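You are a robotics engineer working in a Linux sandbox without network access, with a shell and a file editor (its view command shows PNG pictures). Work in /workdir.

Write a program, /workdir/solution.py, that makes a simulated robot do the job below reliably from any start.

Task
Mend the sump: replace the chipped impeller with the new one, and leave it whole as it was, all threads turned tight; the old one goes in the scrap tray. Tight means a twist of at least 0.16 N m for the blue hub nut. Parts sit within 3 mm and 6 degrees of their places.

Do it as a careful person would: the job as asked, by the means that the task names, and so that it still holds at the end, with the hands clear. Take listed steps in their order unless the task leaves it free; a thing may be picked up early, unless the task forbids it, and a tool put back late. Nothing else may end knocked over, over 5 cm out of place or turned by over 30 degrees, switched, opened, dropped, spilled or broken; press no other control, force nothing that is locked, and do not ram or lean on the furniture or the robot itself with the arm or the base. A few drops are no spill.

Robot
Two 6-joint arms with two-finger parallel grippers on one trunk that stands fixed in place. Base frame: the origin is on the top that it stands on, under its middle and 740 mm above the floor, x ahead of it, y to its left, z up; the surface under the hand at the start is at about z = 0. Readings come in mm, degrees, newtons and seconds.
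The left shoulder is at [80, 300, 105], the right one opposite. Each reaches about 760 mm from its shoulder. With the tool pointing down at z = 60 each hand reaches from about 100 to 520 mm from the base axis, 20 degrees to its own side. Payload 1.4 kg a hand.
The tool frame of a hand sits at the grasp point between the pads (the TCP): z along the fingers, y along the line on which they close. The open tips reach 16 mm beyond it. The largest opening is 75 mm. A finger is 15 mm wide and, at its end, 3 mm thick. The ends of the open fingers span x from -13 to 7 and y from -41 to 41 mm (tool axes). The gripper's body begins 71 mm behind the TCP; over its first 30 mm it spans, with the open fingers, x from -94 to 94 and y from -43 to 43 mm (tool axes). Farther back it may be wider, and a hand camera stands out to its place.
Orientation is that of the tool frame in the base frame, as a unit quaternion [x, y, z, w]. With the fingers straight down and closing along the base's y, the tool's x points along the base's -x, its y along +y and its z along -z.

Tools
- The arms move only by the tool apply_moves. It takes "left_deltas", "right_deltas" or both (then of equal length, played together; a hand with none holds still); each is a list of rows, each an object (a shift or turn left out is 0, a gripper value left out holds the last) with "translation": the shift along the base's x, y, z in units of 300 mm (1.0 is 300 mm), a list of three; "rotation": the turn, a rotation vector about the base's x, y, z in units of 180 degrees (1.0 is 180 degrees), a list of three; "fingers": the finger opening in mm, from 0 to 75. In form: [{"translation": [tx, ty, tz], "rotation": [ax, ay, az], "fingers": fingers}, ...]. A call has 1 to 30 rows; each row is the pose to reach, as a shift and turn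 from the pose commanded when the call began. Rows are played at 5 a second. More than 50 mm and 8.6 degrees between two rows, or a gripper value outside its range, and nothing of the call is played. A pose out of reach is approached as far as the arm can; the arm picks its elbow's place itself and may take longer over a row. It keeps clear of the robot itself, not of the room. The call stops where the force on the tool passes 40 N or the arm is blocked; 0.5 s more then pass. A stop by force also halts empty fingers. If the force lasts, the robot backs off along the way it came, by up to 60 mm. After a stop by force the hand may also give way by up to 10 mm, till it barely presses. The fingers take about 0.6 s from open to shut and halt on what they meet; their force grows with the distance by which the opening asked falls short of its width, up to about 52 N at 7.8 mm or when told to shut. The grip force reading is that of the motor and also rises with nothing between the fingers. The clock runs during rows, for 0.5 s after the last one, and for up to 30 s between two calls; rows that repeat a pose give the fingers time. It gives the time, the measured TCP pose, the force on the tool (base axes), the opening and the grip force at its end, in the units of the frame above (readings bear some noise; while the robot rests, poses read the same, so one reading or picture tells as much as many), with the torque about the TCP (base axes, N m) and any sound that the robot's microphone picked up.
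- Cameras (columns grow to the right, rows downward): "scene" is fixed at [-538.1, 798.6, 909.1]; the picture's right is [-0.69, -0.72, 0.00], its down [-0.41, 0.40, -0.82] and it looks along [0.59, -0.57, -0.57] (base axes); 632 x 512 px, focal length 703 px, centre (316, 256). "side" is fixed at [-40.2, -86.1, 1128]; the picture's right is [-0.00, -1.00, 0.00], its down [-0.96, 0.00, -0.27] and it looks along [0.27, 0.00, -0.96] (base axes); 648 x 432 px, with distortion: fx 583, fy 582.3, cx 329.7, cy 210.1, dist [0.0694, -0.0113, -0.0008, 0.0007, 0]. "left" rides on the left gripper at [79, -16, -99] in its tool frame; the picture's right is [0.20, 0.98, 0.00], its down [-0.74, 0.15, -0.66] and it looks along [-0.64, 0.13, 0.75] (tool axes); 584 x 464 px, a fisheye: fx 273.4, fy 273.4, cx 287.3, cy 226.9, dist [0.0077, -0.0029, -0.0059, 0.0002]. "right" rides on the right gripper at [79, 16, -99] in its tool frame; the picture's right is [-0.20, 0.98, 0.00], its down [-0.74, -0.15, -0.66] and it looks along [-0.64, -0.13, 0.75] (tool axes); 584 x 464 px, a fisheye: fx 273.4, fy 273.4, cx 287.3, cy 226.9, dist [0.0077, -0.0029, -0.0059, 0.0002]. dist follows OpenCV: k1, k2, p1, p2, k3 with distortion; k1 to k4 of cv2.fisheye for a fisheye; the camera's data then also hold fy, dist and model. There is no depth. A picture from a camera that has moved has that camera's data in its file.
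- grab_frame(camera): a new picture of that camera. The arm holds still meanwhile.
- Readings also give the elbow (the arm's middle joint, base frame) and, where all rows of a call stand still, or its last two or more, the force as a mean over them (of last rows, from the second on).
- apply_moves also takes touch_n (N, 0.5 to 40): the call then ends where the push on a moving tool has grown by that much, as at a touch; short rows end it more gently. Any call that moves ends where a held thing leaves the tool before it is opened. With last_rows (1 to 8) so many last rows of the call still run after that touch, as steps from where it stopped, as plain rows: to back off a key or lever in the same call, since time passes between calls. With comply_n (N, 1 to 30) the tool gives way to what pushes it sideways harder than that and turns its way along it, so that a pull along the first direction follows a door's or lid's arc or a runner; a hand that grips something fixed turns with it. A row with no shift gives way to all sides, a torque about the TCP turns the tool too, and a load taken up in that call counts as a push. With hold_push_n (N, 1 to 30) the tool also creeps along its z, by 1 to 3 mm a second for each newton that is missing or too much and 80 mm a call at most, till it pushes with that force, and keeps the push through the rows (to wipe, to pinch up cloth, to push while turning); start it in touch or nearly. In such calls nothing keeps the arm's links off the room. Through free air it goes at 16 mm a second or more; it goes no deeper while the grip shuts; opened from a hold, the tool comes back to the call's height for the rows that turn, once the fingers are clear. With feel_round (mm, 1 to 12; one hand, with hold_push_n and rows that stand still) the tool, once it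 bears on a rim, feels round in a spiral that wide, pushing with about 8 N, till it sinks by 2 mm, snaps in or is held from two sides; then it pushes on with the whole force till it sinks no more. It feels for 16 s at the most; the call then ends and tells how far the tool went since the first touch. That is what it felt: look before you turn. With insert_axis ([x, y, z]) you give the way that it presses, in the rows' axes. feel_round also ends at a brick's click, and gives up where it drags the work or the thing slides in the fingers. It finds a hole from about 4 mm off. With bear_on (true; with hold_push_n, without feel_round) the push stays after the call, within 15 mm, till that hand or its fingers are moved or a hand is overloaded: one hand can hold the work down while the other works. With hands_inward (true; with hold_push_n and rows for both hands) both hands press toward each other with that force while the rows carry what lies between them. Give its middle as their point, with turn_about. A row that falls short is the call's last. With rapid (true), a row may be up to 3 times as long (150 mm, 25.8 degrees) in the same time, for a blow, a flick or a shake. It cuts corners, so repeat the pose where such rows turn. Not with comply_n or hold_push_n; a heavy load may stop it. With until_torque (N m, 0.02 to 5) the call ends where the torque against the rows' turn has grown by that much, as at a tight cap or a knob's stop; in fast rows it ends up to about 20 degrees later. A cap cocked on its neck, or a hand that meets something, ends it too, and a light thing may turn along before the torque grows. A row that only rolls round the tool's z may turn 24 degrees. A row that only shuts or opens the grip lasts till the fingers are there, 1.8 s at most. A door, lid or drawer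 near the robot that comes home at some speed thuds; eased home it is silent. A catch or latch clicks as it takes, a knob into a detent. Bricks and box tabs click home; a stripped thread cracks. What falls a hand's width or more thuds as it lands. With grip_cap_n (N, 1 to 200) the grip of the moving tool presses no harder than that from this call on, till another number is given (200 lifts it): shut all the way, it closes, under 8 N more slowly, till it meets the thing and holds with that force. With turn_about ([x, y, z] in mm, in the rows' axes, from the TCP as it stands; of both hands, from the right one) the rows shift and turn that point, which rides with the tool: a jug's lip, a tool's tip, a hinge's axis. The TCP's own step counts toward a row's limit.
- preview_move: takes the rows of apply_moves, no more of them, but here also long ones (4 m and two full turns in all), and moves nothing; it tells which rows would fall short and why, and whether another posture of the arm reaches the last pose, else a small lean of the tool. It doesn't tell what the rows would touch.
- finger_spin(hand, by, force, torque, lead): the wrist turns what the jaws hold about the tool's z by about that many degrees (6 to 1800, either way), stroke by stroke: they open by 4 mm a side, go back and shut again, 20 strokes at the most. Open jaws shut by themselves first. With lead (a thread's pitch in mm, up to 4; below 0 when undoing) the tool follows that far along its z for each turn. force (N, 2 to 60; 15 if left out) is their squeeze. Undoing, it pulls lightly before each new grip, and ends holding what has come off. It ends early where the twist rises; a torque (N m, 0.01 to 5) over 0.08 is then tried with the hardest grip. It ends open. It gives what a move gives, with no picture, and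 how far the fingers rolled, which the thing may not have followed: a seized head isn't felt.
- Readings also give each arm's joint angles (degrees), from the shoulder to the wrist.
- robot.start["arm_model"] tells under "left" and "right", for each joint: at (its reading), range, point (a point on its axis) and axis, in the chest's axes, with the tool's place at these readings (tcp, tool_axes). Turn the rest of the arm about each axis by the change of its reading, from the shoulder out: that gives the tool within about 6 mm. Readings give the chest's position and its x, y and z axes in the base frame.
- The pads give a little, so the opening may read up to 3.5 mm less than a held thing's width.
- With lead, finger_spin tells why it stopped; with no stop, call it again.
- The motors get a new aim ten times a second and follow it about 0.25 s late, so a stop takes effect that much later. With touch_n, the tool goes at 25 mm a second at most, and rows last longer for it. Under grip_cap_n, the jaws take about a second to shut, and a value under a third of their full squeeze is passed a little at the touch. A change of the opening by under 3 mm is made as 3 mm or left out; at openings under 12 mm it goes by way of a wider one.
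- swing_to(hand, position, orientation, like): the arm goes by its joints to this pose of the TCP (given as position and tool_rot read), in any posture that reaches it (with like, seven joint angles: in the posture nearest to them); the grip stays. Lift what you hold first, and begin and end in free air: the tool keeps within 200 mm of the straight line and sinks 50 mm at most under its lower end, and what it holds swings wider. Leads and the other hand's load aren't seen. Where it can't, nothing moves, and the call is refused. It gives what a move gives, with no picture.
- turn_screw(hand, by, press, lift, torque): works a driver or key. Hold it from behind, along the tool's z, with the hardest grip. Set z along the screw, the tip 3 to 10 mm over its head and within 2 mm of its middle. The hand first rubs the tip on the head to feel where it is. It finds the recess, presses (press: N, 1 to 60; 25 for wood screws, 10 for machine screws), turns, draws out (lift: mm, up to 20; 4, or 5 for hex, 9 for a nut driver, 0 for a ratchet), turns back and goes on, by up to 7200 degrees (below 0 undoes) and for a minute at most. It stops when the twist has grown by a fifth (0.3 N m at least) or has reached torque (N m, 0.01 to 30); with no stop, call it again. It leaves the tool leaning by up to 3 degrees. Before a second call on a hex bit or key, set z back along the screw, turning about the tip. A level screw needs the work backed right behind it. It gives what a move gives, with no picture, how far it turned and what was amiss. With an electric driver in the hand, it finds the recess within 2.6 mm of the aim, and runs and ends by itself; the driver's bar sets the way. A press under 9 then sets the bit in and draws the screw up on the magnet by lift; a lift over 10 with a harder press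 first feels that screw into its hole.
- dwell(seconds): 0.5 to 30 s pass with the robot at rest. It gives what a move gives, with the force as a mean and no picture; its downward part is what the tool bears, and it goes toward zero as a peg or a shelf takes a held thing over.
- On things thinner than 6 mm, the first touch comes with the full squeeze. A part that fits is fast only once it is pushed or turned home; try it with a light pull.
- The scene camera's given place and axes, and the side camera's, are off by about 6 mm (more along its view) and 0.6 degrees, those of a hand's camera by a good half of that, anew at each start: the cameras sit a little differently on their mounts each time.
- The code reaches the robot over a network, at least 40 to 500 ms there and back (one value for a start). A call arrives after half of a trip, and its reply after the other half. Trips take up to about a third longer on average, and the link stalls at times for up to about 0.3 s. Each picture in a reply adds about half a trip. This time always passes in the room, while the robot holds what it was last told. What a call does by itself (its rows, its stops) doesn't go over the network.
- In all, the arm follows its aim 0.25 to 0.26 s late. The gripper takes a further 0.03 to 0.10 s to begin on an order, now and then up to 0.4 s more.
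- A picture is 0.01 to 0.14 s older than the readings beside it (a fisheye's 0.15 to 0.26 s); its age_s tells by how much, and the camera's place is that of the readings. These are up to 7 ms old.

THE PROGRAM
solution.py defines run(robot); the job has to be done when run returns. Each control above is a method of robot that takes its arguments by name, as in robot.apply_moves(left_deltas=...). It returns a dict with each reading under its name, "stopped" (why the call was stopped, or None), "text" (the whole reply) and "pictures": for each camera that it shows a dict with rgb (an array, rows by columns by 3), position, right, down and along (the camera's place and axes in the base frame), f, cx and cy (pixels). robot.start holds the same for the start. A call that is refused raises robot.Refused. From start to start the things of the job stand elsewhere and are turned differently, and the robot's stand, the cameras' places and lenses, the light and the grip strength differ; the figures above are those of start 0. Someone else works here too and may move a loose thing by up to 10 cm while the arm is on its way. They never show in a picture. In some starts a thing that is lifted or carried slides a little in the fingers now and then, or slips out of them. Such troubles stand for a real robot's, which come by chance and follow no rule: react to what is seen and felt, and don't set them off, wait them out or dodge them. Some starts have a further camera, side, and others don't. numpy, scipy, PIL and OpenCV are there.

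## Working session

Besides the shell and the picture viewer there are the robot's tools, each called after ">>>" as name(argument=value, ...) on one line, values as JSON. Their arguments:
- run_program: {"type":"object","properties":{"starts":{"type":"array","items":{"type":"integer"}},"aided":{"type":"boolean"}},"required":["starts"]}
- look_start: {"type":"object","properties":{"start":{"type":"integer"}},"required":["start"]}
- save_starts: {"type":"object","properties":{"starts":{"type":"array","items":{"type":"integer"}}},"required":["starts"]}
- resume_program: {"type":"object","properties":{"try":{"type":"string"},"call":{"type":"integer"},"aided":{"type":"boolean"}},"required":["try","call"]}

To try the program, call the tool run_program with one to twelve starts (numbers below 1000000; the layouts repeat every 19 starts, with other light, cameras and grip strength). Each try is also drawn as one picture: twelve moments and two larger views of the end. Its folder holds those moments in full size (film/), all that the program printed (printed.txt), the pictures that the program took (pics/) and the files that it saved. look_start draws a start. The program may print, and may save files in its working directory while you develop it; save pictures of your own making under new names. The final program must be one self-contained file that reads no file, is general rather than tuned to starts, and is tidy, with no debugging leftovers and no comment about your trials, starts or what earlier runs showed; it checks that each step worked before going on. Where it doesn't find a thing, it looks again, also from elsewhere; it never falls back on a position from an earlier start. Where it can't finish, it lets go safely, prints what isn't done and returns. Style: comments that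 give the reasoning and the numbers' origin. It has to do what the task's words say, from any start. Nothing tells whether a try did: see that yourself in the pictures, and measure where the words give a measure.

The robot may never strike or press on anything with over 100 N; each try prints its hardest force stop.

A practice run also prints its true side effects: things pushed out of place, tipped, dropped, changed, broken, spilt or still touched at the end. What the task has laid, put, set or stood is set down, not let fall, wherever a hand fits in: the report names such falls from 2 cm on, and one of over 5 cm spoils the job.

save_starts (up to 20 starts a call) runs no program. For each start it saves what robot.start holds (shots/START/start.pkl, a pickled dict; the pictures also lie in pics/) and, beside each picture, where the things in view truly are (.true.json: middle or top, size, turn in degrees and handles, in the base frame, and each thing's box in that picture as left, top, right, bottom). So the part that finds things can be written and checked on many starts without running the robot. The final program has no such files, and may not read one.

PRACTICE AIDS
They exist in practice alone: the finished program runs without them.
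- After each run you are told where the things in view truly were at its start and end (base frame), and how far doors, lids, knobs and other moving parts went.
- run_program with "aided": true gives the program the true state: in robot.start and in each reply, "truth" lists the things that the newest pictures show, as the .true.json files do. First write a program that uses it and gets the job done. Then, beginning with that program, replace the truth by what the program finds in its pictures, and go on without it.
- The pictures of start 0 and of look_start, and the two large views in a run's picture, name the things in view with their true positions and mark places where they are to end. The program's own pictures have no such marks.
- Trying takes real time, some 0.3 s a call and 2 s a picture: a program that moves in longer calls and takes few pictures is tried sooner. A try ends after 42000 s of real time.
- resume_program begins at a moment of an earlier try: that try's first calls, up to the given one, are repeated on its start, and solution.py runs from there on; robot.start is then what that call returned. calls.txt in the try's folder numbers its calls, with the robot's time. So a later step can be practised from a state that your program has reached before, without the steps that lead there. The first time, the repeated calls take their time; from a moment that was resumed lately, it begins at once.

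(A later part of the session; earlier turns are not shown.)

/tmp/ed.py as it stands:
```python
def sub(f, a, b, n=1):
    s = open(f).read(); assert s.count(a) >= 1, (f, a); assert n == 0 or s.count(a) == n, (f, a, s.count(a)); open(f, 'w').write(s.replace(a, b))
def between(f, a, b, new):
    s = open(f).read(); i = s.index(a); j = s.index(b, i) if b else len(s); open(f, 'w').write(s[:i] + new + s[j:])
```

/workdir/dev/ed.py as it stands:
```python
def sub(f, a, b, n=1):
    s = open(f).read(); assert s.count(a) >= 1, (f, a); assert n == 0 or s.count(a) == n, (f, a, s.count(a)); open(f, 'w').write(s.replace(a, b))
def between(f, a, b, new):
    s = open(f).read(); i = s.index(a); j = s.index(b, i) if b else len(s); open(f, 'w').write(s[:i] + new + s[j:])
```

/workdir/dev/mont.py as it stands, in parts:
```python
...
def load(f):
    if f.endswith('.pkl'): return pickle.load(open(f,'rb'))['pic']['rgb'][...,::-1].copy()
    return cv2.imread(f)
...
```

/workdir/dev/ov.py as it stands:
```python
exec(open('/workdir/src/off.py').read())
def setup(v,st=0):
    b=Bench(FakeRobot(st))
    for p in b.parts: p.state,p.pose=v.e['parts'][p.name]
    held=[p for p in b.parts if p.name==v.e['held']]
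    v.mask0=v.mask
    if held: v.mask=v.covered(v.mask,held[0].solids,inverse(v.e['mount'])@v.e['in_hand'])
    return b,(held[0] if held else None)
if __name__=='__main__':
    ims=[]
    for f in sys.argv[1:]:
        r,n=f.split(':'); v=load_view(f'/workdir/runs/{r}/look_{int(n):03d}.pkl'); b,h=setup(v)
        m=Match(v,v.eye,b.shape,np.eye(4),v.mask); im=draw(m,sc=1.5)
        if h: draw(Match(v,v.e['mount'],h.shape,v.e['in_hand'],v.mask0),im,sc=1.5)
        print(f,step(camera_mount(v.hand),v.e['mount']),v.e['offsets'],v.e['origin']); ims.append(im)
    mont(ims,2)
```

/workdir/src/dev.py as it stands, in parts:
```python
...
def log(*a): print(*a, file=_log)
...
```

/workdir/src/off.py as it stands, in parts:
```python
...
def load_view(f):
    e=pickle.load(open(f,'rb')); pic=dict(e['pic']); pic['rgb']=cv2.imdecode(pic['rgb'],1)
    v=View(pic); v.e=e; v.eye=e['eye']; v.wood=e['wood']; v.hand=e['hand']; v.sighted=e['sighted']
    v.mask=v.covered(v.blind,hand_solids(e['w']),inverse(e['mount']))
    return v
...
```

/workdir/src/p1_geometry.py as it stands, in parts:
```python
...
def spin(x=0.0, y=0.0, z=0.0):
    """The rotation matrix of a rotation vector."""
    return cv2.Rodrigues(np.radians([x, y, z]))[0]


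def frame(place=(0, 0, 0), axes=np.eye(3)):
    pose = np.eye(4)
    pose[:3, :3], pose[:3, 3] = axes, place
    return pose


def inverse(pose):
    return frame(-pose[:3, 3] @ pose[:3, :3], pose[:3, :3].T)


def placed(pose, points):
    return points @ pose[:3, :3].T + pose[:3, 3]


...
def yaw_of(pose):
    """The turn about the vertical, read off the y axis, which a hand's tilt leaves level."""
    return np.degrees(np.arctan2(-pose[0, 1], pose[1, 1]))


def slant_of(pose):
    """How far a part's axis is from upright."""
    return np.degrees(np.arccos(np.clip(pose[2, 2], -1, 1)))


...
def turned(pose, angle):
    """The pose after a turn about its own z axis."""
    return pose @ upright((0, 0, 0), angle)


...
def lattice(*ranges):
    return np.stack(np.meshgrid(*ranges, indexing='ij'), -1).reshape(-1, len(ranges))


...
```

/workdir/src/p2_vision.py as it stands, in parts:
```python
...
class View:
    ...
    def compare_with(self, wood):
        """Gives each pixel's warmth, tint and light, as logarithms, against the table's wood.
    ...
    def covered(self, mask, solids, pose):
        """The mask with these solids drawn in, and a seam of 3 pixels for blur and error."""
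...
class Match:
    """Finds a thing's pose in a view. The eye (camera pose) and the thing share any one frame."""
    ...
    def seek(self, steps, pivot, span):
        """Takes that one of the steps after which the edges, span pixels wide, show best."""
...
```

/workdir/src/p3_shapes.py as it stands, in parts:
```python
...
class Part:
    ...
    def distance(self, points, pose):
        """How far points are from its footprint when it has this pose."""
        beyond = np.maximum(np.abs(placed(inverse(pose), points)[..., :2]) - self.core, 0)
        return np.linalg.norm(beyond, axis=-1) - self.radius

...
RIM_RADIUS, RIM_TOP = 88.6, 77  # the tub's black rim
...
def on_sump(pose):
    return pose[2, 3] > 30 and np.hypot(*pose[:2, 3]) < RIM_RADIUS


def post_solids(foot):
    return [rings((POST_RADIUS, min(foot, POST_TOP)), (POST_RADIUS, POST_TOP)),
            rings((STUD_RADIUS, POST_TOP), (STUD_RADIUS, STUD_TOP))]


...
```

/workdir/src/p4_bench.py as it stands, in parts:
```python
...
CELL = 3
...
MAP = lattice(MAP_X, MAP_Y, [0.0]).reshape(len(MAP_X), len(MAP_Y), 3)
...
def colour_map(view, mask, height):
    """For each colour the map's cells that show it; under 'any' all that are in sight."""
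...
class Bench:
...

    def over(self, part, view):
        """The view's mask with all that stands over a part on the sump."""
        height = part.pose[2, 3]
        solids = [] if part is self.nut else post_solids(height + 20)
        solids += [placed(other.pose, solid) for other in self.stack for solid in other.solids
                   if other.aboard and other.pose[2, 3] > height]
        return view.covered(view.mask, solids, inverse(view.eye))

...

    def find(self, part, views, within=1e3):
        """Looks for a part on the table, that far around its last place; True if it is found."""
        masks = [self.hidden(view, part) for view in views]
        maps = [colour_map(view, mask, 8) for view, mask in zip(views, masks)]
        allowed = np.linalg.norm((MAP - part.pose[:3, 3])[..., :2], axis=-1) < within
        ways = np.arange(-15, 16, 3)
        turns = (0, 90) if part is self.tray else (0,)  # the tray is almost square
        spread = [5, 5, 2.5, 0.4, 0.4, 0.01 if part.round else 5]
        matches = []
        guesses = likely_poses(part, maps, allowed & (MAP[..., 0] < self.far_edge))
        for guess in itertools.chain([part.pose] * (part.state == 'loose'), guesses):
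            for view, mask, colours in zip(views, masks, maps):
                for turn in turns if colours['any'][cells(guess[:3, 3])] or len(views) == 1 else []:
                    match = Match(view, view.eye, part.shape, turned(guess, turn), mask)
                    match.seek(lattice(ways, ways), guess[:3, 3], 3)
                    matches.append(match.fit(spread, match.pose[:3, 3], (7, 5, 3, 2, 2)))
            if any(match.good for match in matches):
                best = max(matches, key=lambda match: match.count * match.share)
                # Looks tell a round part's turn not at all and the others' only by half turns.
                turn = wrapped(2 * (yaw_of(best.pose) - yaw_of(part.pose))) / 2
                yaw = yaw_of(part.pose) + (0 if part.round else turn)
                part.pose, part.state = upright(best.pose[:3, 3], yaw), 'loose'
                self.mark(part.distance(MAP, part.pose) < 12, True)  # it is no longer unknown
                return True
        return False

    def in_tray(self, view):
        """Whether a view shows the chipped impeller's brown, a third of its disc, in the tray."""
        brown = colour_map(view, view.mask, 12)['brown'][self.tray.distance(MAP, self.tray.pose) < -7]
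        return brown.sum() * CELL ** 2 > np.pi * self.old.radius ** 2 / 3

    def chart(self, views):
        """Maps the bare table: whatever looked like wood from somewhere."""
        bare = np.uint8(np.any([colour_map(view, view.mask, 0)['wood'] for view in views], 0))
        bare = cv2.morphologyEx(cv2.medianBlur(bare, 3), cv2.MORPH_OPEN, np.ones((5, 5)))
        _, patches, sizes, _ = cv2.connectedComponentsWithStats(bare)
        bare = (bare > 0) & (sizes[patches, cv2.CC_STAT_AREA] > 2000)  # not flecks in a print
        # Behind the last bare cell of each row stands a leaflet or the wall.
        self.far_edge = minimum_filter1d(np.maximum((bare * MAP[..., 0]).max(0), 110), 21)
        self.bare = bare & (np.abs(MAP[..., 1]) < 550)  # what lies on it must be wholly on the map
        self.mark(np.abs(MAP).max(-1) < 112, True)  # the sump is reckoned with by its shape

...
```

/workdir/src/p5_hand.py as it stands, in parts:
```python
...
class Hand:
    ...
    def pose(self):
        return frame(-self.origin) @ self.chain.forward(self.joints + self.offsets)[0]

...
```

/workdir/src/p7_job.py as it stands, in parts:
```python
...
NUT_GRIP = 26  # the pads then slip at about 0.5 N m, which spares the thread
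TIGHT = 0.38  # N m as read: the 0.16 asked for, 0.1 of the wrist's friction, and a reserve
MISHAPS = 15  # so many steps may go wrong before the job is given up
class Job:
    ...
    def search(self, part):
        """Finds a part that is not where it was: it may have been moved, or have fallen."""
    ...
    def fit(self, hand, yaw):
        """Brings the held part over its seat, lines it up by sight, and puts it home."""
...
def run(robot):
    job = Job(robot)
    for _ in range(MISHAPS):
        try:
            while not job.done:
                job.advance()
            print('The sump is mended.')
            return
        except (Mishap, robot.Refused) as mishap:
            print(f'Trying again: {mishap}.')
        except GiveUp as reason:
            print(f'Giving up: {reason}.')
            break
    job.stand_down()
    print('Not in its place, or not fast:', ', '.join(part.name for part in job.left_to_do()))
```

```bash
cd /workdir; python3 - <<'E'
import pickle,glob,numpy as np
for d in sorted(glob.glob('runs/030_start*')+glob.glob('runs/029_start*')):
    try: M,_=pickle.load(open(d+'/moves.pkl','rb'))
    except Exception as e: continue
    T=[m for m in M if 'tighten_nut' in m['by'][:1] ]
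    print(d[5:],T[0]['hand'][0] if T else '',len(T),' '.join(('*' if m['stopped'] else '')+f"{m['T'][2]:.2f}" for m in T[-16:]))
E
```

```text
029_start1 r 26 0.07 0.09 0.10 0.07 0.13 0.08 0.14 *-0.14 -0.18 0.14 0.31 0.27 0.34 0.33 0.30 0.43
029_start12 l 27 0.07 0.09 0.09 0.11 0.10 0.14 *-0.22 -0.14 0.21 0.29 0.31 0.33 0.33 0.33 0.38 0.39
029_start13 l 28 0.07 0.08 0.08 0.11 *-0.17 -0.03 0.24 0.24 *-0.24 -0.18 0.21 0.30 0.28 0.32 0.37 0.39
029_start14 l 29 0.10 0.10 0.06 0.13 *-0.19 -0.18 0.10 0.21 0.23 0.29 0.32 0.38 0.36 0.22 0.38 0.51
029_start15 l 29 0.09 0.11 0.10 0.09 *-0.23 -0.09 0.25 0.26 0.23 0.30 0.31 0.34 0.32 0.35 0.31 0.47
029_start17 r 32 0.20 *-0.20 -0.19 0.14 0.12 0.26 0.22 0.29 0.19 0.24 0.33 0.30 0.37 0.32 0.35 0.40
029_start2 l 32 0.16 *-0.21 -0.20 0.12 0.23 0.28 0.24 0.20 0.16 0.26 0.30 0.32 0.35 0.37 0.37 0.45
029_start5 r 27 0.10 0.08 0.07 0.06 0.08 0.08 *-0.16 -0.16 0.09 0.23 0.31 0.19 0.29 0.28 0.32 0.39
029_start6 l 28 0.08 0.12 0.11 0.06 0.12 *-0.16 -0.07 0.17 0.27 0.31 0.33 0.32 0.30 0.37 0.33 0.42
029_start7 r 27 0.09 0.09 0.10 0.09 0.10 0.07 *-0.26 -0.19 0.17 0.28 0.26 0.35 0.32 0.36 0.28 0.39
029_start8 r 26 0.06 0.01 0.08 0.08 0.11 0.11 0.13 *-0.18 -0.11 0.19 0.22 0.32 0.36 0.32 0.32 0.42
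029_start9 r 4 0.06 0.11 0.09 0.06
030_start19 l 34 -0.04 0.18 0.32 0.27 0.36 0.34 0.32 0.36 0.35 0.30 0.34 0.23 0.23 0.20 0.20 0.60
030_start22 l 28 0.09 0.06 0.10 0.07 0.18 *-0.19 -0.18 0.21 0.22 0.26 0.18 0.26 0.26 0.22 0.32 0.42
030_start23 r 26 0.10 0.09 0.10 0.08 0.08 0.08 0.14 *-0.10 0.01 0.25 0.27 0.28 0.32 0.33 0.30 0.43
030_start27 r 29 0.07 0.10 0.09 *-0.03 -0.06 0.13 0.24 0.27 0.28 *-0.24 -0.04 0.33 0.32 0.30 0.38 0.43
030_start29 r 26 0.08 0.05 0.12 0.03 0.09 0.10 0.16 *-0.18 -0.26 0.17 0.19 0.28 0.30 0.33 0.37 0.40
030_start32 l 25 0.11 0.10 0.08 0.04 0.09 0.03 0.06 0.10 *-0.21 -0.16 0.21 0.26 0.31 0.32 0.34 0.40
030_start35 l 31 0.10 0.21 *-0.18 -0.25 0.19 0.30 0.27 0.25 0.23 0.24 0.25 0.33 0.36 0.36 0.30 0.60
030_start37 l 31 0.09 0.19 *-0.19 -0.25 0.19 0.26 0.25 0.31 0.25 0.25 0.24 0.35 0.36 0.29 0.37 0.40
030_start47 r 26 0.09 0.11 0.06 0.04 0.05 0.12 0.11 *-0.14 -0.06 0.16 0.24 0.30 0.28 0.34 0.35 0.41
030_start50 l 30 0.10 0.09 0.12 *-0.18 -0.23 0.18 0.20 0.27 0.20 0.27 0.33 0.36 0.33 0.35 0.38 0.60
030_start52 l 32 0.16 *-0.15 -0.17 0.18 0.29 0.29 0.33 0.28 0.25 0.28 0.23 0.21 0.33 0.26 0.35 0.40
030_start9 r 30 0.06 0.08 0.23 *-0.12 -0.20 0.17 0.22 0.25 0.24 0.26 0.20 0.32 0.35 0.30 0.29 0.43
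```

```bash
cd /workdir; python3 - <<'E'
import re,glob
for d in sorted(glob.glob('runs/030_start*')):
    L=[l for l in open(d+'/log.txt') if re.match(r'\d+ \w (tighten_nut|relax<tighten)',l)]
    out=[]
    for l in L[-17:]:
        m=re.search(r'yaw (\S+) .* T \[(.*?)\].*\(\[(.*?)\], (\S+),',l)
        if m: out.append(f"{float(m[1]):.0f}/{float(m[4]):.0f}:{float(m[2].split()[2]):.2f}".replace('0.','.'))
    print(d[9:],*out)
E
```

```text
start19 6/56:-.04 5/55:.18 3/53:.32 -0/50:.27 -3/47:.36 -6/45:.34 -9/42:.32 -12/41:.36 -15/41:.35 -18/41:.30 -21/41:.34 -24/41:.23 -27/41:.23 -31/41:.20 -33/41:.20 -35/41:.60 -34/41:-.05
start22 -103/162:.09 -104/43:.06 -104/-75:.10 -104/166:.07 -103/48:.18 10/43:-.19 10/44:-.18 9/43:.21 7/41:.22 4/40:.26 1/40:.18 -2/40:.26 -5/38:.26 -8/36:.22 -10/34:.32 -13/32:.42 -13/32:-.22
start23 -28/45:.10 -29/-74:.09 -29/167:.10 -29/48:.08 -29/-72:.08 -29/169:.08 -29/51:.14 81/42:-.10 81/42:.01 80/41:.25 77/38:.27 74/36:.28 72/33:.32 69/31:.33 66/28:.30 63/27:.43 63/27:.02
start27 -14/34:.07 -14/-85:.10 -14/155:.09 -1/48:-.03 -1/48:-.06 -2/47:.13 -5/45:.24 -8/42:.27 -10/39:.28 104/37:-.24 104/37:-.04 103/36:.33 100/34:.32 97/32:.30 94/30:.38 92/29:.43 92/29:-.12
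start29 -14/35:.08 -14/-84:.05 -14/157:.12 -14/37:.03 -14/-81:.09 -14/159:.10 -14/39:.16 97/32:-.18 97/32:-.26 97/32:.17 95/30:.19 92/28:.28 89/25:.30 86/22:.33 83/19:.37 80/17:.40 81/17:-.08
start32 -89/154:.11 -90/35:.10 -89/-83:.08 -89/158:.04 -89/39:.09 -89/-80:.03 -88/162:.06 -89/43:.10 25/38:-.21 25/38:-.16 24/37:.21 22/35:.26 19/32:.31 16/30:.32 13/27:.34 10/24:.40 11/24:-.10
start35 -89/148:.10 -88/30:.21 23/23:-.18 23/24:-.25 23/23:.19 20/21:.30 18/20:.27 15/20:.25 12/20:.23 9/20:.24 6/20:.25 3/18:.33 0/15:.36 -3/13:.36 -6/10:.30 -7/8:.60 -6/9:-.21
start37 -104/164:.09 -104/46:.19 10/41:-.19 10/41:-.25 9/41:.19 7/39:.26 4/36:.25 1/34:.31 -1/33:.25 -4/33:.25 -8/33:.24 -10/31:.35 -13/29:.36 -16/26:.29 -19/25:.37 -22/25:.40 -21/25:-.16
start47 -14/34:.09 -14/-86:.11 -14/155:.06 -14/35:.04 -14/-84:.05 -14/156:.12 -14/39:.11 83/16:-.14 83/16:-.06 81/15:.16 79/13:.24 76/10:.30 73/7:.28 71/5:.34 68/2:.35 65/-1:.41 65/0:-.06
start50 -119/-89:.10 -119/152:.09 -119/34:.12 -6/30:-.18 -5/30:-.23 -6/29:.18 -9/27:.20 -12/24:.27 -15/23:.20 -18/23:.27 -21/20:.33 -23/18:.36 -26/17:.33 -29/14:.35 -32/12:.38 -34/12:.60 -33/12:-.06
start52 -104/41:.16 9/35:-.15 9/35:-.17 8/35:.18 6/32:.29 3/30:.29 0/28:.33 -3/27:.28 -6/27:.25 -9/27:.28 -12/27:.23 -15/27:.21 -18/27:.33 -21/24:.26 -23/22:.35 -26/20:.40 -25/21:-.16
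start9 -14/-78:.06 -14/164:.08 -14/46:.23 102/43:-.12 102/43:-.20 101/42:.17 99/40:.22 96/37:.25 92/36:.24 89/36:.26 86/36:.20 84/34:.32 81/32:.35 78/29:.30 75/27:.29 72/26:.43 73/27:-.18
```

```bash
cd /workdir/src; cat > /tmp/e.py <<'E'
exec(open('/workdir/dev/ed.py').read())
between('p4_bench.py','    def over(self','    def find(self','''    def hidden_aboard(self, view, part, height):
        """The view's mask with all that stands over a part at this height on the sump."""
        solids = [] if part is self.nut else post_solids(height + 20)
        solids += [placed(other.pose, solid) for other in self.stack for solid in other.solids
                   if other.aboard and other.pose[2, 3] > height]
        return view.covered(view.mask, solids, inverse(view.eye))

    def inspect(self, part, view):
        """Fits a part that lies on or in the sump, near its last pose; None if it is not there."""
        pivot = part.pose[:3, 3]
        mask = self.hidden_aboard(view, part, pivot[2])
        slant = 2 if part.wide or slant_of(part.pose) > 3 else 0.3
        matches = []
        for turn in [0] if part.round else range(-90, 90, 6):  # the spray arm spins freely
            match = Match(view, view.eye, part.shape, turned(part.pose, turn), mask)
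            match.seek(lattice([0], [0], np.arange(-4, 13), [0], [0],
                               [0] if part.round else np.arange(-3, 3.1, 0.5)), pivot, 2)
            matches.append(match.fit([1, 1, 3, slant, slant, 0.01 if part.round else 3], pivot))
        best = max(matches, key=lambda match: match.count)
        return best.pose if best.share > 0.5 and best.count >= 15 else None

    def find_aboard(self, part, view):
        """Looks for a part that has fallen onto the sump and may lie askew; True if it is found."""
        floor = RIM_TOP if part is self.nut else part.seat[2, 3]
        if part.wide:  # it has slid down the post, or hangs on it
            middle, slants = np.array([0, 0, floor]), np.arange(-4, 5, 2)
            steps = lattice([0], [0], np.arange(0, 48, 2), slants, slants,
                            [0] if part.round else 2 * slants)
        else:
            middle, ways = np.r_[part.pose[:2, 3], floor], np.arange(-45, 46, 3)
            steps = lattice(ways, ways, np.arange(0, 54 if part is self.nut else 18, 6))
        mask, matches = self.hidden_aboard(view, part, floor), []
        for slant in lattice(*[np.arange(-32, 33, 8)] * 2):
            guess = frame(middle, spin(*slant) @ spin(z=yaw_of(part.pose)))
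            match = Match(view, view.eye, part.shape, guess, mask).seek(steps, middle, 2.5)
            matches.append(match.fit([3, 3, 3, 4, 4, 0.01 if part.round else 4],
                                     match.pose[:3, 3], (7, 5, 3, 2, 2)))
        best = max(matches, key=lambda match: match.count * match.share)
        if found := best.good and on_sump(best.pose):
            part.pose, part.state = best.pose, 'loose'
        return found

''')
between('p4_bench.py','    def in_tray(self','    def chart(self','''    def in_tray(self, view):
        """Whether a view shows the tray's floor red, with a third or more of a brown disc on it."""
        colours, floor = colour_map(view, view.mask, 12), self.tray.distance(MAP, self.tray.pose) < -7
        brown, red, seen = (colours[key][floor].sum() * CELL ** 2 for key in ('brown', 'red', 'any'))
        return brown > np.pi * self.old.radius ** 2 / 3 and brown + red > 0.6 * seen

''')
sub('p7_job.py',"TIGHT = 0.38  # N m as read: the 0.16 asked for, 0.1 of the wrist's friction, and a reserve","TIGHT = 0.42  # N m as read: the 0.16 asked for, up to 0.15 of the wrist's friction, and a reserve")
sub('p7_job.py',"        except GiveUp as reason:\n","        except Exception as reason:  # whatever it is, nothing may stay in the hands\n")
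E
python3 /tmp/e.py; ./mk.sh dev.py; python3 - <<'E'
exec(open('/workdir/dev/ov.py').read().split("if __name__")[0])
for d in sorted(glob.glob('/workdir/runs/030_start*')+glob.glob('/workdir/runs/029_start*')):
    for f in sorted(glob.glob(d+'/look_*.pkl'))[26:34]:
        v=load_view(f); b,h=setup(v); v.compare_with(v.wood)
        if b.old.state!='scrapped': continue
        c=colour_map(v,v.mask,12); z=b.tray.distance(MAP,b.tray.pose)<-7
        print(d[-8:],b.in_tray(v),[int(c[k][z].sum()) for k in ('brown','red','any')],z.sum()); break
E
```

```text
9_start1 True [194, 753, 962] 1013
_start12 True [187, 762, 966] 1012
_start13 True [187, 816, 1015] 1015
_start14 True [190, 758, 962] 1013
_start15 True [186, 767, 969] 1012
_start17 True [196, 744, 953] 1013
9_start2 True [191, 762, 972] 1012
9_start5 True [189, 755, 961] 1013
9_start6 True [192, 770, 978] 1012
9_start7 True [188, 757, 967] 1014
9_start8 True [191, 739, 943] 1009
9_start9 True [192, 771, 979] 1015
_start19 True [187, 786, 986] 1013
_start22 True [189, 773, 980] 1009
_start23 True [194, 778, 987] 1014
_start27 True [190, 752, 959] 1007
_start29 True [191, 753, 959] 1016
_start32 True [192, 799, 1007] 1013
_start35 True [193, 809, 1014] 1014
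_start37 True [197, 752, 961] 1011
_start47 True [193, 768, 979] 1015
_start50 True [191, 762, 969] 1013
_start52 True [196, 767, 979] 1014
0_start9 True [194, 755, 964] 980
```

>>> run_program(starts=[101,102,103,104,105,106,107,108,109,110,111,112])

```text
start 101: the program ran to its end; ended at 998 s after 611 calls; force stops 0; side effects: none; picture: runs/032_start101/film.png
truly, at the start (base frame, mm): new impeller middle [176.0, 212.0, 11.0], turned 53.0 degrees; filter screen middle [283.0, 60.0, 83.0], turned -90.0 degrees; spare spray arm middle [283.0, 60.0, 104.0], turned -90.0 degrees; blue hub nut middle [283.0, 60.0, 125.0], turned -90.0 degrees; scrap tray top [233.0, -224.0, 4.0], turned 61.0 degrees; sump leaflet middle [549.0, -280.0, 133.0], turned -88.0 degrees; white key cap middle [348.0, 450.0, 14.0], turned -95.0 degrees; scrap tray middle [233.0, -224.0, 13.0], turned -119.0 degrees; purple key cap middle [348.0, 510.0, 14.0], turned -85.0 degrees; panel fascia middle [233.0, 475.0, 21.0], turned -92.0 degrees; thumb nut middle [418.0, 540.0, 8.0], turned -90.0 degrees; red key cap middle [348.0, 570.0, 14.0], turned -100.0 degrees; thumb nut middle [418.0, 610.0, 8.0], turned -90.0 degrees; green key cap middle [348.0, 630.0, 14.0], turned -80.0 degrees; grey bonnet middle [173.0, -600.0, 30.0], turned -90.0 degrees
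truly, at the end (base frame, mm): new impeller middle [283.0, 14.0, 58.0], turned 83.0 degrees; filter screen middle [282.0, 60.0, 83.0], turned -90.0 degrees; spare spray arm middle [283.0, 60.0, 104.0], turned -90.0 degrees; blue hub nut middle [283.0, 60.0, 125.0], turned 27.0 degrees; chipped impeller middle [233.0, -226.0, 15.0], turned -75.0 degrees; scrap tray top [233.0, -224.0, 4.0], turned 61.0 degrees; panel fascia middle [233.0, 475.0, 21.0], turned -92.0 degrees; white key cap middle [348.0, 450.0, 14.0], turned -95.0 degrees; scrap tray middle [233.0, -224.0, 13.0], turned -119.0 degrees; purple key cap middle [348.0, 510.0, 14.0], turned -85.0 degrees; sump leaflet middle [549.0, -280.0, 133.0], turned -88.0 degrees; thumb nut middle [418.0, 540.0, 8.0], turned -90.0 degrees; grey bonnet middle [173.0, -600.0, 30.0], turned -90.0 degrees; thumb nut middle [418.0, 610.0, 8.0], turned -90.0 degrees; steel plunger middle [83.0, -618.0, 25.0], turned -90.0 degrees; grey bonnet middle [173.0, -685.0, 30.0], turned -90.0 degrees
The sump is mended.

start 102: the program ran to its end; ended at 1004 s after 564 calls; force stops 0; side effects: none; picture: runs/032_start102/film.png
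truly, at the start (base frame, mm): new impeller middle [224.0, 183.0, 11.0], turned -132.0 degrees; filter screen middle [233.0, 10.0, 83.0], turned -90.0 degrees; spare spray arm middle [233.0, 10.0, 104.0], turned -90.0 degrees; blue hub nut middle [233.0, 10.0, 125.0], turned -90.0 degrees; scrap tray top [234.0, -231.0, 4.0], turned 85.0 degrees; sump leaflet middle [479.0, -322.0, 133.0], turned -95.0 degrees; white key cap middle [298.0, 400.0, 14.0], turned -95.0 degrees; scrap tray middle [234.0, -231.0, 13.0], turned -95.0 degrees; purple key cap middle [298.0, 460.0, 14.0], turned -85.0 degrees; thumb nut middle [368.0, 490.0, 8.0], turned -90.0 degrees; panel fascia middle [183.0, 425.0, 21.0], turned -92.0 degrees; red key cap middle [298.0, 520.0, 14.0], turned -100.0 degrees; thumb nut middle [368.0, 560.0, 8.0], turned -90.0 degrees; green key cap middle [298.0, 580.0, 14.0], turned -80.0 degrees
truly, at the end (base frame, mm): new impeller middle [233.0, -36.0, 58.0], turned -87.0 degrees; filter screen middle [233.0, 10.0, 83.0], turned -90.0 degrees; spare spray arm middle [233.0, 10.0, 104.0], turned -90.0 degrees; blue hub nut middle [233.0, 10.0, 125.0], turned -3.0 degrees; chipped impeller middle [238.0, -237.0, 15.0], turned -80.0 degrees; scrap tray top [235.0, -233.0, 4.0], turned 85.0 degrees; white key cap middle [298.0, 400.0, 14.0], turned -95.0 degrees; panel fascia middle [183.0, 425.0, 21.0], turned -92.0 degrees; purple key cap middle [298.0, 460.0, 14.0], turned -85.0 degrees; scrap tray middle [235.0, -233.0, 13.0], turned -95.0 degrees; sump leaflet middle [479.0, -322.0, 133.0], turned -95.0 degrees; red key cap middle [298.0, 520.0, 14.0], turned -100.0 degrees; thumb nut middle [368.0, 490.0, 8.0], turned -90.0 degrees; green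 key cap middle [298.0, 580.0, 14.0], turned -80.0 degrees; thumb nut middle [368.0, 560.0, 8.0], turned -90.0 degrees; grey bonnet middle [123.0, -650.0, 30.0], turned -90.0 degrees
The sump is mended.

start 103: the program ran to its end; ended at 1144 s after 602 calls; force stops 0; side effects: none; picture: runs/032_start103/film.png
truly, at the start (base frame, mm): new impeller middle [100.0, 114.0, 11.0], turned -22.0 degrees; filter screen middle [333.0, 10.0, 83.0], turned -90.0 degrees; spare spray arm middle [333.0, 10.0, 104.0], turned -90.0 degrees; blue hub nut middle [333.0, 10.0, 125.0], turned -90.0 degrees; scrap tray top [297.0, -162.0, 4.0], turned 87.0 degrees; white key cap middle [398.0, 400.0, 14.0], turned -95.0 degrees; purple key cap middle [398.0, 460.0, 14.0], turned -85.0 degrees; panel fascia middle [283.0, 425.0, 21.0], turned -92.0 degrees; scrap tray middle [297.0, -162.0, 13.0], turned -93.0 degrees; sump leaflet middle [603.0, -225.0, 133.0], turned -94.0 degrees; thumb nut middle [468.0, 490.0, 8.0], turned -90.0 degrees; red key cap middle [398.0, 520.0, 14.0], turned -100.0 degrees; thumb nut middle [468.0, 560.0, 8.0], turned -90.0 degrees; green key cap middle [398.0, 580.0, 14.0], turned -80.0 degrees; grey bonnet middle [223.0, -650.0, 30.0], turned -90.0 degrees
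truly, at the end (base frame, mm): new impeller middle [333.0, -36.0, 58.0], turned -96.0 degrees; filter screen middle [334.0, 10.0, 83.0], turned -91.0 degrees; spare spray arm middle [334.0, 10.0, 104.0], turned -90.0 degrees; blue hub nut middle [333.0, 10.0, 125.0], turned 30.0 degrees; chipped impeller middle [300.0, -165.0, 15.0], turned -78.0 degrees; scrap tray top [297.0, -162.0, 4.0], turned 87.0 degrees; panel fascia middle [283.0, 425.0, 21.0], turned -92.0 degrees; white key cap middle [398.0, 400.0, 14.0], turned -95.0 degrees; purple key cap middle [398.0, 460.0, 14.0], turned -85.0 degrees; scrap tray middle [297.0, -162.0, 13.0], turned -93.0 degrees; red key cap middle [398.0, 520.0, 14.0], turned -100.0 degrees; thumb nut middle [468.0, 490.0, 8.0], turned -90.0 degrees; green key cap middle [398.0, 580.0, 14.0], turned -80.0 degrees; thumb nut middle [468.0, 560.0, 8.0], turned -90.0 degrees; grey bonnet middle [223.0, -650.0, 30.0], turned -90.0 degrees; sump leaflet middle [603.0, -225.0, 133.0], turned -94.0 degrees
Trying again: something is in the way of the filter screen.
The sump is mended.

start 104: the program ran to its end; ended at 1280 s after 665 calls; force stops 0; side effects: none; picture: runs/032_start104/film.png
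truly, at the start (base frame, mm): new impeller middle [143.0, 201.0, 11.0], turned 73.0 degrees; filter screen middle [333.0, 10.0, 83.0], turned -90.0 degrees; spare spray arm middle [333.0, 10.0, 104.0], turned -90.0 degrees; blue hub nut middle [333.0, 10.0, 125.0], turned -90.0 degrees; scrap tray top [387.0, -288.0, 4.0], turned 90.0 degrees; scrap tray middle [387.0, -288.0, 13.0], turned -90.0 degrees; white key cap middle [398.0, 400.0, 14.0], turned -95.0 degrees; sump leaflet middle [579.0, -276.0, 133.0], turned -93.0 degrees; purple key cap middle [398.0, 460.0, 14.0], turned -85.0 degrees; panel fascia middle [283.0, 425.0, 21.0], turned -92.0 degrees; thumb nut middle [468.0, 490.0, 8.0], turned -90.0 degrees; red key cap middle [398.0, 520.0, 14.0], turned -100.0 degrees; thumb nut middle [468.0, 560.0, 8.0], turned -90.0 degrees; green key cap middle [398.0, 580.0, 14.0], turned -80.0 degrees; grey bonnet middle [223.0, -650.0, 30.0], turned -90.0 degrees
truly, at the end (base frame, mm): new impeller middle [333.0, -36.0, 58.0], turned 87.0 degrees; filter screen middle [333.0, 10.0, 83.0], turned -91.0 degrees; spare spray arm middle [333.0, 10.0, 104.0], turned -89.0 degrees; blue hub nut middle [333.0, 10.0, 125.0], turned 26.0 degrees; chipped impeller middle [390.0, -290.0, 15.0], turned -106.0 degrees; scrap tray top [387.0, -288.0, 4.0], turned 90.0 degrees; panel fascia middle [283.0, 425.0, 21.0], turned -92.0 degrees; scrap tray middle [387.0, -288.0, 13.0], turned -90.0 degrees; white key cap middle [398.0, 400.0, 14.0], turned -95.0 degrees; purple key cap middle [398.0, 460.0, 14.0], turned -85.0 degrees; red key cap middle [398.0, 520.0, 14.0], turned -100.0 degrees; thumb nut middle [468.0, 490.0, 8.0], turned -90.0 degrees; sump leaflet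 middle [579.0, -276.0, 133.0], turned -93.0 degrees; green key cap middle [398.0, 580.0, 14.0], turned -80.0 degrees; thumb nut middle [468.0, 560.0, 8.0], turned -90.0 degrees; grey bonnet middle [223.0, -650.0, 30.0], turned -90.0 degrees
Trying again: the spray arm is not down in its seat.
The sump is mended.

start 105: the program ran to its end; ended at 1136 s after 593 calls; force stops 0; side effects: none; picture: runs/032_start105/film.png
truly, at the start (base frame, mm): new impeller middle [159.0, 127.0, 11.0], turned 118.0 degrees; filter screen middle [233.0, -90.0, 83.0], turned -90.0 degrees; spare spray arm middle [233.0, -90.0, 104.0], turned -90.0 degrees; blue hub nut middle [233.0, -90.0, 125.0], turned -90.0 degrees; scrap tray top [238.0, -326.0, 4.0], turned 57.0 degrees; white key cap middle [298.0, 300.0, 14.0], turned -95.0 degrees; scrap tray middle [238.0, -326.0, 13.0], turned -123.0 degrees; thumb nut middle [368.0, 390.0, 8.0], turned -90.0 degrees; purple key cap middle [298.0, 360.0, 14.0], turned -85.0 degrees; sump leaflet middle [467.0, -324.0, 133.0], turned -85.0 degrees; red key cap middle [298.0, 420.0, 14.0], turned -100.0 degrees; thumb nut middle [368.0, 460.0, 8.0], turned -90.0 degrees; green key cap middle [298.0, 480.0, 14.0], turned -80.0 degrees; panel fascia middle [183.0, 325.0, 21.0], turned -92.0 degrees; panel leaflet middle [522.0, 650.0, 133.0], turned -90.0 degrees
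truly, at the end (base frame, mm): new impeller middle [233.0, -136.0, 58.0], turned 27.0 degrees; filter screen middle [234.0, -90.0, 83.0], turned -90.0 degrees; spare spray arm middle [233.0, -90.0, 104.0], turned -89.0 degrees; blue hub nut middle [233.0, -90.0, 125.0], turned 18.0 degrees; chipped impeller middle [240.0, -328.0, 15.0], turned -109.0 degrees; scrap tray top [238.0, -326.0, 4.0], turned 57.0 degrees; purple key cap middle [298.0, 360.0, 14.0], turned -85.0 degrees; white key cap middle [298.0, 300.0, 14.0], turned -95.0 degrees; scrap tray middle [238.0, -326.0, 13.0], turned -123.0 degrees; red key cap middle [298.0, 420.0, 14.0], turned -100.0 degrees; thumb nut middle [368.0, 390.0, 8.0], turned -90.0 degrees; panel fascia middle [183.0, 325.0, 21.0], turned -92.0 degrees; green key cap middle [298.0, 480.0, 14.0], turned -80.0 degrees; thumb nut middle [368.0, 460.0, 8.0], turned -90.0 degrees; sump leaflet middle [475.0, -332.0, 133.0], turned -87.0 degrees; panel leaflet middle [522.0, 650.0, 133.0], turned -90.0 degrees
The sump is mended.

start 106: the program ran to its end; ended at 1086 s after 578 calls; force stops 0; side effects: none; picture: runs/032_start106/film.png
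truly, at the start (base frame, mm): new impeller middle [273.0, 170.0, 11.0], turned 82.0 degrees; filter screen middle [233.0, 10.0, 83.0], turned -90.0 degrees; spare spray arm middle [233.0, 10.0, 104.0], turned -90.0 degrees; blue hub nut middle [233.0, 10.0, 125.0], turned -90.0 degrees; scrap tray top [281.0, -179.0, 4.0], turned 96.0 degrees; sump leaflet middle [512.0, -341.0, 133.0], turned -89.0 degrees; white key cap middle [298.0, 400.0, 14.0], turned -95.0 degrees; scrap tray middle [281.0, -179.0, 13.0], turned -84.0 degrees; purple key cap middle [298.0, 460.0, 14.0], turned -85.0 degrees; thumb nut middle [368.0, 490.0, 8.0], turned -90.0 degrees; panel fascia middle [183.0, 425.0, 21.0], turned -92.0 degrees; red key cap middle [298.0, 520.0, 14.0], turned -100.0 degrees; thumb nut middle [368.0, 560.0, 8.0], turned -90.0 degrees; green key cap middle [298.0, 580.0, 14.0], turned -80.0 degrees
truly, at the end (base frame, mm): new impeller middle [233.0, -36.0, 58.0], turned 127.0 degrees; filter screen middle [233.0, 11.0, 83.0], turned -90.0 degrees; spare spray arm middle [233.0, 10.0, 104.0], turned -90.0 degrees; blue hub nut middle [233.0, 10.0, 125.0], turned 12.0 degrees; chipped impeller middle [284.0, -181.0, 15.0], turned -84.0 degrees; scrap tray top [281.0, -179.0, 4.0], turned 96.0 degrees; white key cap middle [298.0, 400.0, 14.0], turned -95.0 degrees; panel fascia middle [183.0, 425.0, 21.0], turned -92.0 degrees; red key cap middle [298.0, 520.0, 14.0], turned -100.0 degrees; thumb nut middle [368.0, 490.0, 8.0], turned -90.0 degrees; scrap tray middle [281.0, -179.0, 13.0], turned -84.0 degrees; sump leaflet middle [512.0, -341.0, 133.0], turned -89.0 degrees; grey bonnet middle [123.0, -650.0, 30.0], turned -90.0 degrees; steel plunger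 middle [33.0, -668.0, 25.0], turned -90.0 degrees; grey bonnet middle [123.0, -735.0, 30.0], turned -90.0 degrees; plunger block middle [33.0, -690.0, 8.0], turned -90.0 degrees
The sump is mended.

start 107: the program ran to its end; ended at 1017 s after 589 calls; force stops 0; side effects: none; picture: runs/032_start107/film.png
truly, at the start (base frame, mm): new impeller middle [28.0, 124.0, 11.0], turned -43.0 degrees; filter screen middle [233.0, 60.0, 83.0], turned -90.0 degrees; spare spray arm middle [233.0, 60.0, 104.0], turned -90.0 degrees; blue hub nut middle [233.0, 60.0, 125.0], turned -90.0 degrees; scrap tray top [292.0, -211.0, 4.0], turned 71.0 degrees; sump leaflet middle [516.0, -243.0, 133.0], turned -90.0 degrees; scrap tray middle [292.0, -211.0, 13.0], turned -109.0 degrees; white key cap middle [298.0, 450.0, 14.0], turned -95.0 degrees; purple key cap middle [298.0, 510.0, 14.0], turned -85.0 degrees; thumb nut middle [368.0, 540.0, 8.0], turned -90.0 degrees; panel fascia middle [183.0, 475.0, 21.0], turned -92.0 degrees; red key cap middle [298.0, 570.0, 14.0], turned -100.0 degrees; thumb nut middle [368.0, 610.0, 8.0], turned -90.0 degrees; green key cap middle [298.0, 630.0, 14.0], turned -80.0 degrees; grey bonnet middle [123.0, -600.0, 30.0], turned -90.0 degrees
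truly, at the end (base frame, mm): new impeller middle [233.0, 14.0, 58.0], turned -119.0 degrees; filter screen middle [233.0, 60.0, 83.0], turned -94.0 degrees; spare spray arm middle [233.0, 59.0, 104.0], turned -90.0 degrees; blue hub nut middle [233.0, 60.0, 125.0], turned 21.0 degrees; chipped impeller middle [293.0, -212.0, 15.0], turned -79.0 degrees; scrap tray top [292.0, -211.0, 4.0], turned 71.0 degrees; white key cap middle [298.0, 450.0, 14.0], turned -95.0 degrees; panel fascia middle [183.0, 475.0, 21.0], turned -92.0 degrees; scrap tray middle [292.0, -211.0, 13.0], turned -109.0 degrees; thumb nut middle [368.0, 540.0, 8.0], turned -90.0 degrees; red key cap middle [298.0, 570.0, 14.0], turned -100.0 degrees; sump leaflet middle [516.0, -243.0, 133.0], turned -90.0 degrees; green key cap middle [298.0, 630.0, 14.0], turned -80.0 degrees; thumb nut middle [368.0, 610.0, 8.0], turned -90.0 degrees; grey bonnet middle [123.0, -600.0, 30.0], turned -90.0 degrees; steel plunger middle [33.0, -618.0, 25.0], turned -90.0 degrees
The sump is mended.

start 108: the program ran to its end; ended at 1331 s after 876 calls; force stops 0; side effects: none; picture: runs/032_start108/film.png
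truly, at the start (base frame, mm): new impeller middle [21.0, 173.0, 11.0], turned 14.0 degrees; filter screen middle [333.0, 110.0, 83.0], turned -90.0 degrees; spare spray arm middle [333.0, 110.0, 104.0], turned -90.0 degrees; blue hub nut middle [333.0, 110.0, 125.0], turned -90.0 degrees; scrap tray top [360.0, -156.0, 4.0], turned 61.0 degrees; scrap tray middle [360.0, -156.0, 13.0], turned -119.0 degrees; sump leaflet middle [563.0, -146.0, 133.0], turned -94.0 degrees; white key cap middle [398.0, 500.0, 14.0], turned -95.0 degrees; panel fascia middle [283.0, 525.0, 21.0], turned -92.0 degrees; purple key cap middle [398.0, 560.0, 14.0], turned -85.0 degrees; thumb nut middle [468.0, 590.0, 8.0], turned -90.0 degrees; grey bonnet middle [223.0, -550.0, 30.0], turned -90.0 degrees; red key cap middle [398.0, 620.0, 14.0], turned -100.0 degrees; thumb nut middle [468.0, 660.0, 8.0], turned -90.0 degrees; steel plunger middle [133.0, -568.0, 25.0], turned -90.0 degrees; green key cap middle [398.0, 680.0, 14.0], turned -80.0 degrees
truly, at the end (base frame, mm): new impeller middle [333.0, 64.0, 58.0], turned 47.0 degrees; filter screen middle [333.0, 111.0, 83.0], turned -82.0 degrees; spare spray arm middle [334.0, 110.0, 104.0], turned -90.0 degrees; blue hub nut middle [333.0, 110.0, 125.0], turned 14.0 degrees; chipped impeller middle [361.0, -161.0, 15.0], turned -74.0 degrees; scrap tray top [360.0, -157.0, 4.0], turned 61.0 degrees; panel fascia middle [283.0, 525.0, 21.0], turned -92.0 degrees; grey bonnet middle [223.0, -550.0, 30.0], turned -90.0 degrees; white key cap middle [398.0, 500.0, 14.0], turned -95.0 degrees; scrap tray middle [360.0, -157.0, 13.0], turned -119.0 degrees; steel plunger middle [133.0, -568.0, 25.0], turned -90.0 degrees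; purple key cap middle [398.0, 560.0, 14.0], turned -85.0 degrees; plunger block middle [133.0, -590.0, 8.0], turned -90.0 degrees; grey bonnet middle [223.0, -635.0, 30.0], turned -90.0 degrees; steel plunger middle [133.0, -612.0, 25.0], turned -90.0 degrees; red diaphragm middle [53.0, -560.0, 8.0], turned -90.0 degrees
The sump is mended.

start 109: the program ran to its end; ended at 996 s after 625 calls; force stops 0; side effects: none; picture: runs/032_start109/film.png
truly, at the start (base frame, mm): new impeller middle [170.0, 231.0, 11.0], turned -55.0 degrees; filter screen middle [283.0, 60.0, 83.0], turned -90.0 degrees; spare spray arm middle [283.0, 60.0, 104.0], turned -90.0 degrees; blue hub nut middle [283.0, 60.0, 125.0], turned -90.0 degrees; scrap tray top [243.0, -229.0, 4.0], turned 111.0 degrees; sump leaflet middle [526.0, -180.0, 133.0], turned -83.0 degrees; white key cap middle [348.0, 450.0, 14.0], turned -95.0 degrees; scrap tray middle [243.0, -229.0, 13.0], turned -69.0 degrees; purple key cap middle [348.0, 510.0, 14.0], turned -85.0 degrees; panel fascia middle [233.0, 475.0, 21.0], turned -92.0 degrees; thumb nut middle [418.0, 540.0, 8.0], turned -90.0 degrees; red key cap middle [348.0, 570.0, 14.0], turned -100.0 degrees; thumb nut middle [418.0, 610.0, 8.0], turned -90.0 degrees; green key cap middle [348.0, 630.0, 14.0], turned -80.0 degrees; grey bonnet middle [173.0, -600.0, 30.0], turned -90.0 degrees
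truly, at the end (base frame, mm): new impeller middle [283.0, 14.0, 58.0], turned -25.0 degrees; filter screen middle [283.0, 61.0, 83.0], turned -90.0 degrees; spare spray arm middle [283.0, 60.0, 104.0], turned -90.0 degrees; blue hub nut middle [283.0, 60.0, 125.0], turned 23.0 degrees; chipped impeller middle [246.0, -232.0, 15.0], turned -85.0 degrees; scrap tray top [243.0, -230.0, 4.0], turned 111.0 degrees; white key cap middle [348.0, 450.0, 14.0], turned -95.0 degrees; panel fascia middle [233.0, 475.0, 21.0], turned -92.0 degrees; scrap tray middle [243.0, -230.0, 13.0], turned -69.0 degrees; purple key cap middle [348.0, 510.0, 14.0], turned -85.0 degrees; red key cap middle [348.0, 570.0, 14.0], turned -100.0 degrees; thumb nut middle [418.0, 540.0, 8.0], turned -90.0 degrees; grey bonnet middle [173.0, -600.0, 30.0], turned -90.0 degrees; sump leaflet middle [526.0, -180.0, 133.0], turned -83.0 degrees; green key cap middle [348.0, 630.0, 14.0], turned -80.0 degrees; thumb nut middle [418.0, 610.0, 8.0], turned -90.0 degrees
The sump is mended.

start 110: the program ran to its end; ended at 1045 s after 611 calls; force stops 0; side effects: none; picture: runs/032_start110/film.png
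truly, at the start (base frame, mm): new impeller middle [219.0, 171.0, 11.0], turned 75.0 degrees; filter screen middle [283.0, 10.0, 83.0], turned -90.0 degrees; spare spray arm middle [283.0, 10.0, 104.0], turned -90.0 degrees; blue hub nut middle [283.0, 10.0, 125.0], turned -90.0 degrees; scrap tray top [258.0, -183.0, 4.0], turned 104.0 degrees; sump leaflet middle [541.0, -321.0, 133.0], turned -86.0 degrees; white key cap middle [348.0, 400.0, 14.0], turned -95.0 degrees; purple key cap middle [348.0, 460.0, 14.0], turned -85.0 degrees; scrap tray middle [258.0, -183.0, 13.0], turned -76.0 degrees; thumb nut middle [418.0, 490.0, 8.0], turned -90.0 degrees; panel fascia middle [233.0, 425.0, 21.0], turned -92.0 degrees; red key cap middle [348.0, 520.0, 14.0], turned -100.0 degrees; thumb nut middle [418.0, 560.0, 8.0], turned -90.0 degrees; green key cap middle [348.0, 580.0, 14.0], turned -80.0 degrees; grey bonnet middle [173.0, -650.0, 30.0], turned -90.0 degrees
truly, at the end (base frame, mm): new impeller middle [283.0, -36.0, 58.0], turned 134.0 degrees; filter screen middle [283.0, 9.0, 83.0], turned -90.0 degrees; spare spray arm middle [284.0, 10.0, 104.0], turned -90.0 degrees; blue hub nut middle [283.0, 10.0, 125.0], turned 14.0 degrees; chipped impeller middle [262.0, -187.0, 15.0], turned -76.0 degrees; scrap tray top [258.0, -183.0, 4.0], turned 104.0 degrees; panel fascia middle [233.0, 425.0, 21.0], turned -92.0 degrees; white key cap middle [348.0, 400.0, 14.0], turned -95.0 degrees; purple key cap middle [348.0, 460.0, 14.0], turned -85.0 degrees; scrap tray middle [258.0, -183.0, 13.0], turned -76.0 degrees; red key cap middle [348.0, 520.0, 14.0], turned -100.0 degrees; thumb nut middle [418.0, 490.0, 8.0], turned -90.0 degrees; green key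 cap middle [348.0, 580.0, 14.0], turned -80.0 degrees; sump leaflet middle [541.0, -321.0, 133.0], turned -86.0 degrees; grey bonnet middle [173.0, -650.0, 30.0], turned -90.0 degrees; steel plunger middle [83.0, -668.0, 25.0], turned -90.0 degrees
The sump is mended.

start 111: the program ran to its end; ended at 1208 s after 636 calls; force stops 0; side effects: none; picture: runs/032_start111/film.png
truly, at the start (base frame, mm): new impeller middle [96.0, 71.0, 11.0], turned 0.0 degrees; filter screen middle [333.0, 110.0, 83.0], turned -90.0 degrees; spare spray arm middle [333.0, 110.0, 104.0], turned -90.0 degrees; blue hub nut middle [333.0, 110.0, 125.0], turned -90.0 degrees; scrap tray top [361.0, -158.0, 4.0], turned 118.0 degrees; scrap tray middle [361.0, -158.0, 13.0], turned -62.0 degrees; white key cap middle [398.0, 500.0, 14.0], turned -95.0 degrees; panel fascia middle [283.0, 525.0, 21.0], turned -92.0 degrees; purple key cap middle [398.0, 560.0, 14.0], turned -85.0 degrees; sump leaflet middle [609.0, -98.0, 133.0], turned -87.0 degrees; thumb nut middle [468.0, 590.0, 8.0], turned -90.0 degrees; grey bonnet middle [223.0, -550.0, 30.0], turned -90.0 degrees; red key cap middle [398.0, 620.0, 14.0], turned -100.0 degrees; thumb nut middle [468.0, 660.0, 8.0], turned -90.0 degrees; steel plunger middle [133.0, -568.0, 25.0], turned -90.0 degrees; grey bonnet middle [223.0, -635.0, 30.0], turned -90.0 degrees
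truly, at the end (base frame, mm): new impeller middle [333.0, 64.0, 58.0], turned 105.0 degrees; filter screen middle [334.0, 110.0, 83.0], turned -91.0 degrees; spare spray arm middle [333.0, 110.0, 104.0], turned -90.0 degrees; blue hub nut middle [333.0, 110.0, 125.0], turned 4.0 degrees; chipped impeller middle [363.0, -159.0, 15.0], turned -77.0 degrees; scrap tray top [361.0, -158.0, 4.0], turned 118.0 degrees; panel fascia middle [283.0, 525.0, 21.0], turned -92.0 degrees; white key cap middle [398.0, 500.0, 14.0], turned -95.0 degrees; grey bonnet middle [223.0, -550.0, 30.0], turned -90.0 degrees; scrap tray middle [361.0, -158.0, 13.0], turned -62.0 degrees; purple key cap middle [398.0, 560.0, 14.0], turned -85.0 degrees; steel plunger middle [133.0, -568.0, 25.0], turned -90.0 degrees; plunger block middle [133.0, -590.0, 8.0], turned -90.0 degrees; grey bonnet middle [223.0, -635.0, 30.0], turned -90.0 degrees; steel plunger middle [133.0, -612.0, 25.0], turned -90.0 degrees; red key cap middle [398.0, 620.0, 14.0], turned -100.0 degrees
Trying again: the fingers missed the filter screen.
Trying again: the filter screen slipped out of the left hand.
The sump is mended.

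start 112: the program ran to its end; ended at 1199 s after 593 calls; force stops 0; side effects: none; picture: runs/032_start112/film.png
truly, at the start (base frame, mm): new impeller middle [97.0, 154.0, 11.0], turned 62.0 degrees; filter screen middle [233.0, 10.0, 83.0], turned -90.0 degrees; spare spray arm middle [233.0, 10.0, 104.0], turned -90.0 degrees; blue hub nut middle [233.0, 10.0, 125.0], turned -90.0 degrees; scrap tray top [285.0, -296.0, 4.0], turned 57.0 degrees; sump leaflet middle [490.0, -344.0, 133.0], turned -91.0 degrees; scrap tray middle [285.0, -296.0, 13.0], turned -123.0 degrees; white key cap middle [298.0, 400.0, 14.0], turned -95.0 degrees; purple key cap middle [298.0, 460.0, 14.0], turned -85.0 degrees; thumb nut middle [368.0, 490.0, 8.0], turned -90.0 degrees; panel fascia middle [183.0, 425.0, 21.0], turned -92.0 degrees; red key cap middle [298.0, 520.0, 14.0], turned -100.0 degrees; thumb nut middle [368.0, 560.0, 8.0], turned -90.0 degrees; green key cap middle [298.0, 580.0, 14.0], turned -80.0 degrees
truly, at the end (base frame, mm): new impeller middle [233.0, -36.0, 58.0], turned 137.0 degrees; filter screen middle [233.0, 10.0, 83.0], turned -90.0 degrees; spare spray arm middle [233.0, 10.0, 104.0], turned -94.0 degrees; blue hub nut middle [233.0, 10.0, 125.0], turned 14.0 degrees; chipped impeller middle [284.0, -298.0, 15.0], turned -108.0 degrees; scrap tray top [285.0, -296.0, 4.0], turned 57.0 degrees; white key cap middle [298.0, 400.0, 14.0], turned -95.0 degrees; scrap tray middle [285.0, -296.0, 13.0], turned -123.0 degrees; panel fascia middle [183.0, 425.0, 21.0], turned -92.0 degrees; purple key cap middle [298.0, 460.0, 14.0], turned -85.0 degrees; sump leaflet middle [490.0, -344.0, 133.0], turned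 -91.0 degrees; red key cap middle [298.0, 520.0, 14.0], turned -100.0 degrees; thumb nut middle [368.0, 490.0, 8.0], turned -90.0 degrees; green key cap middle [298.0, 580.0, 14.0], turned -80.0 degrees; thumb nut middle [368.0, 560.0, 8.0], turned -90.0 degrees; grey bonnet middle [123.0, -650.0, 30.0], turned -90.0 degrees
The sump is mended.
```

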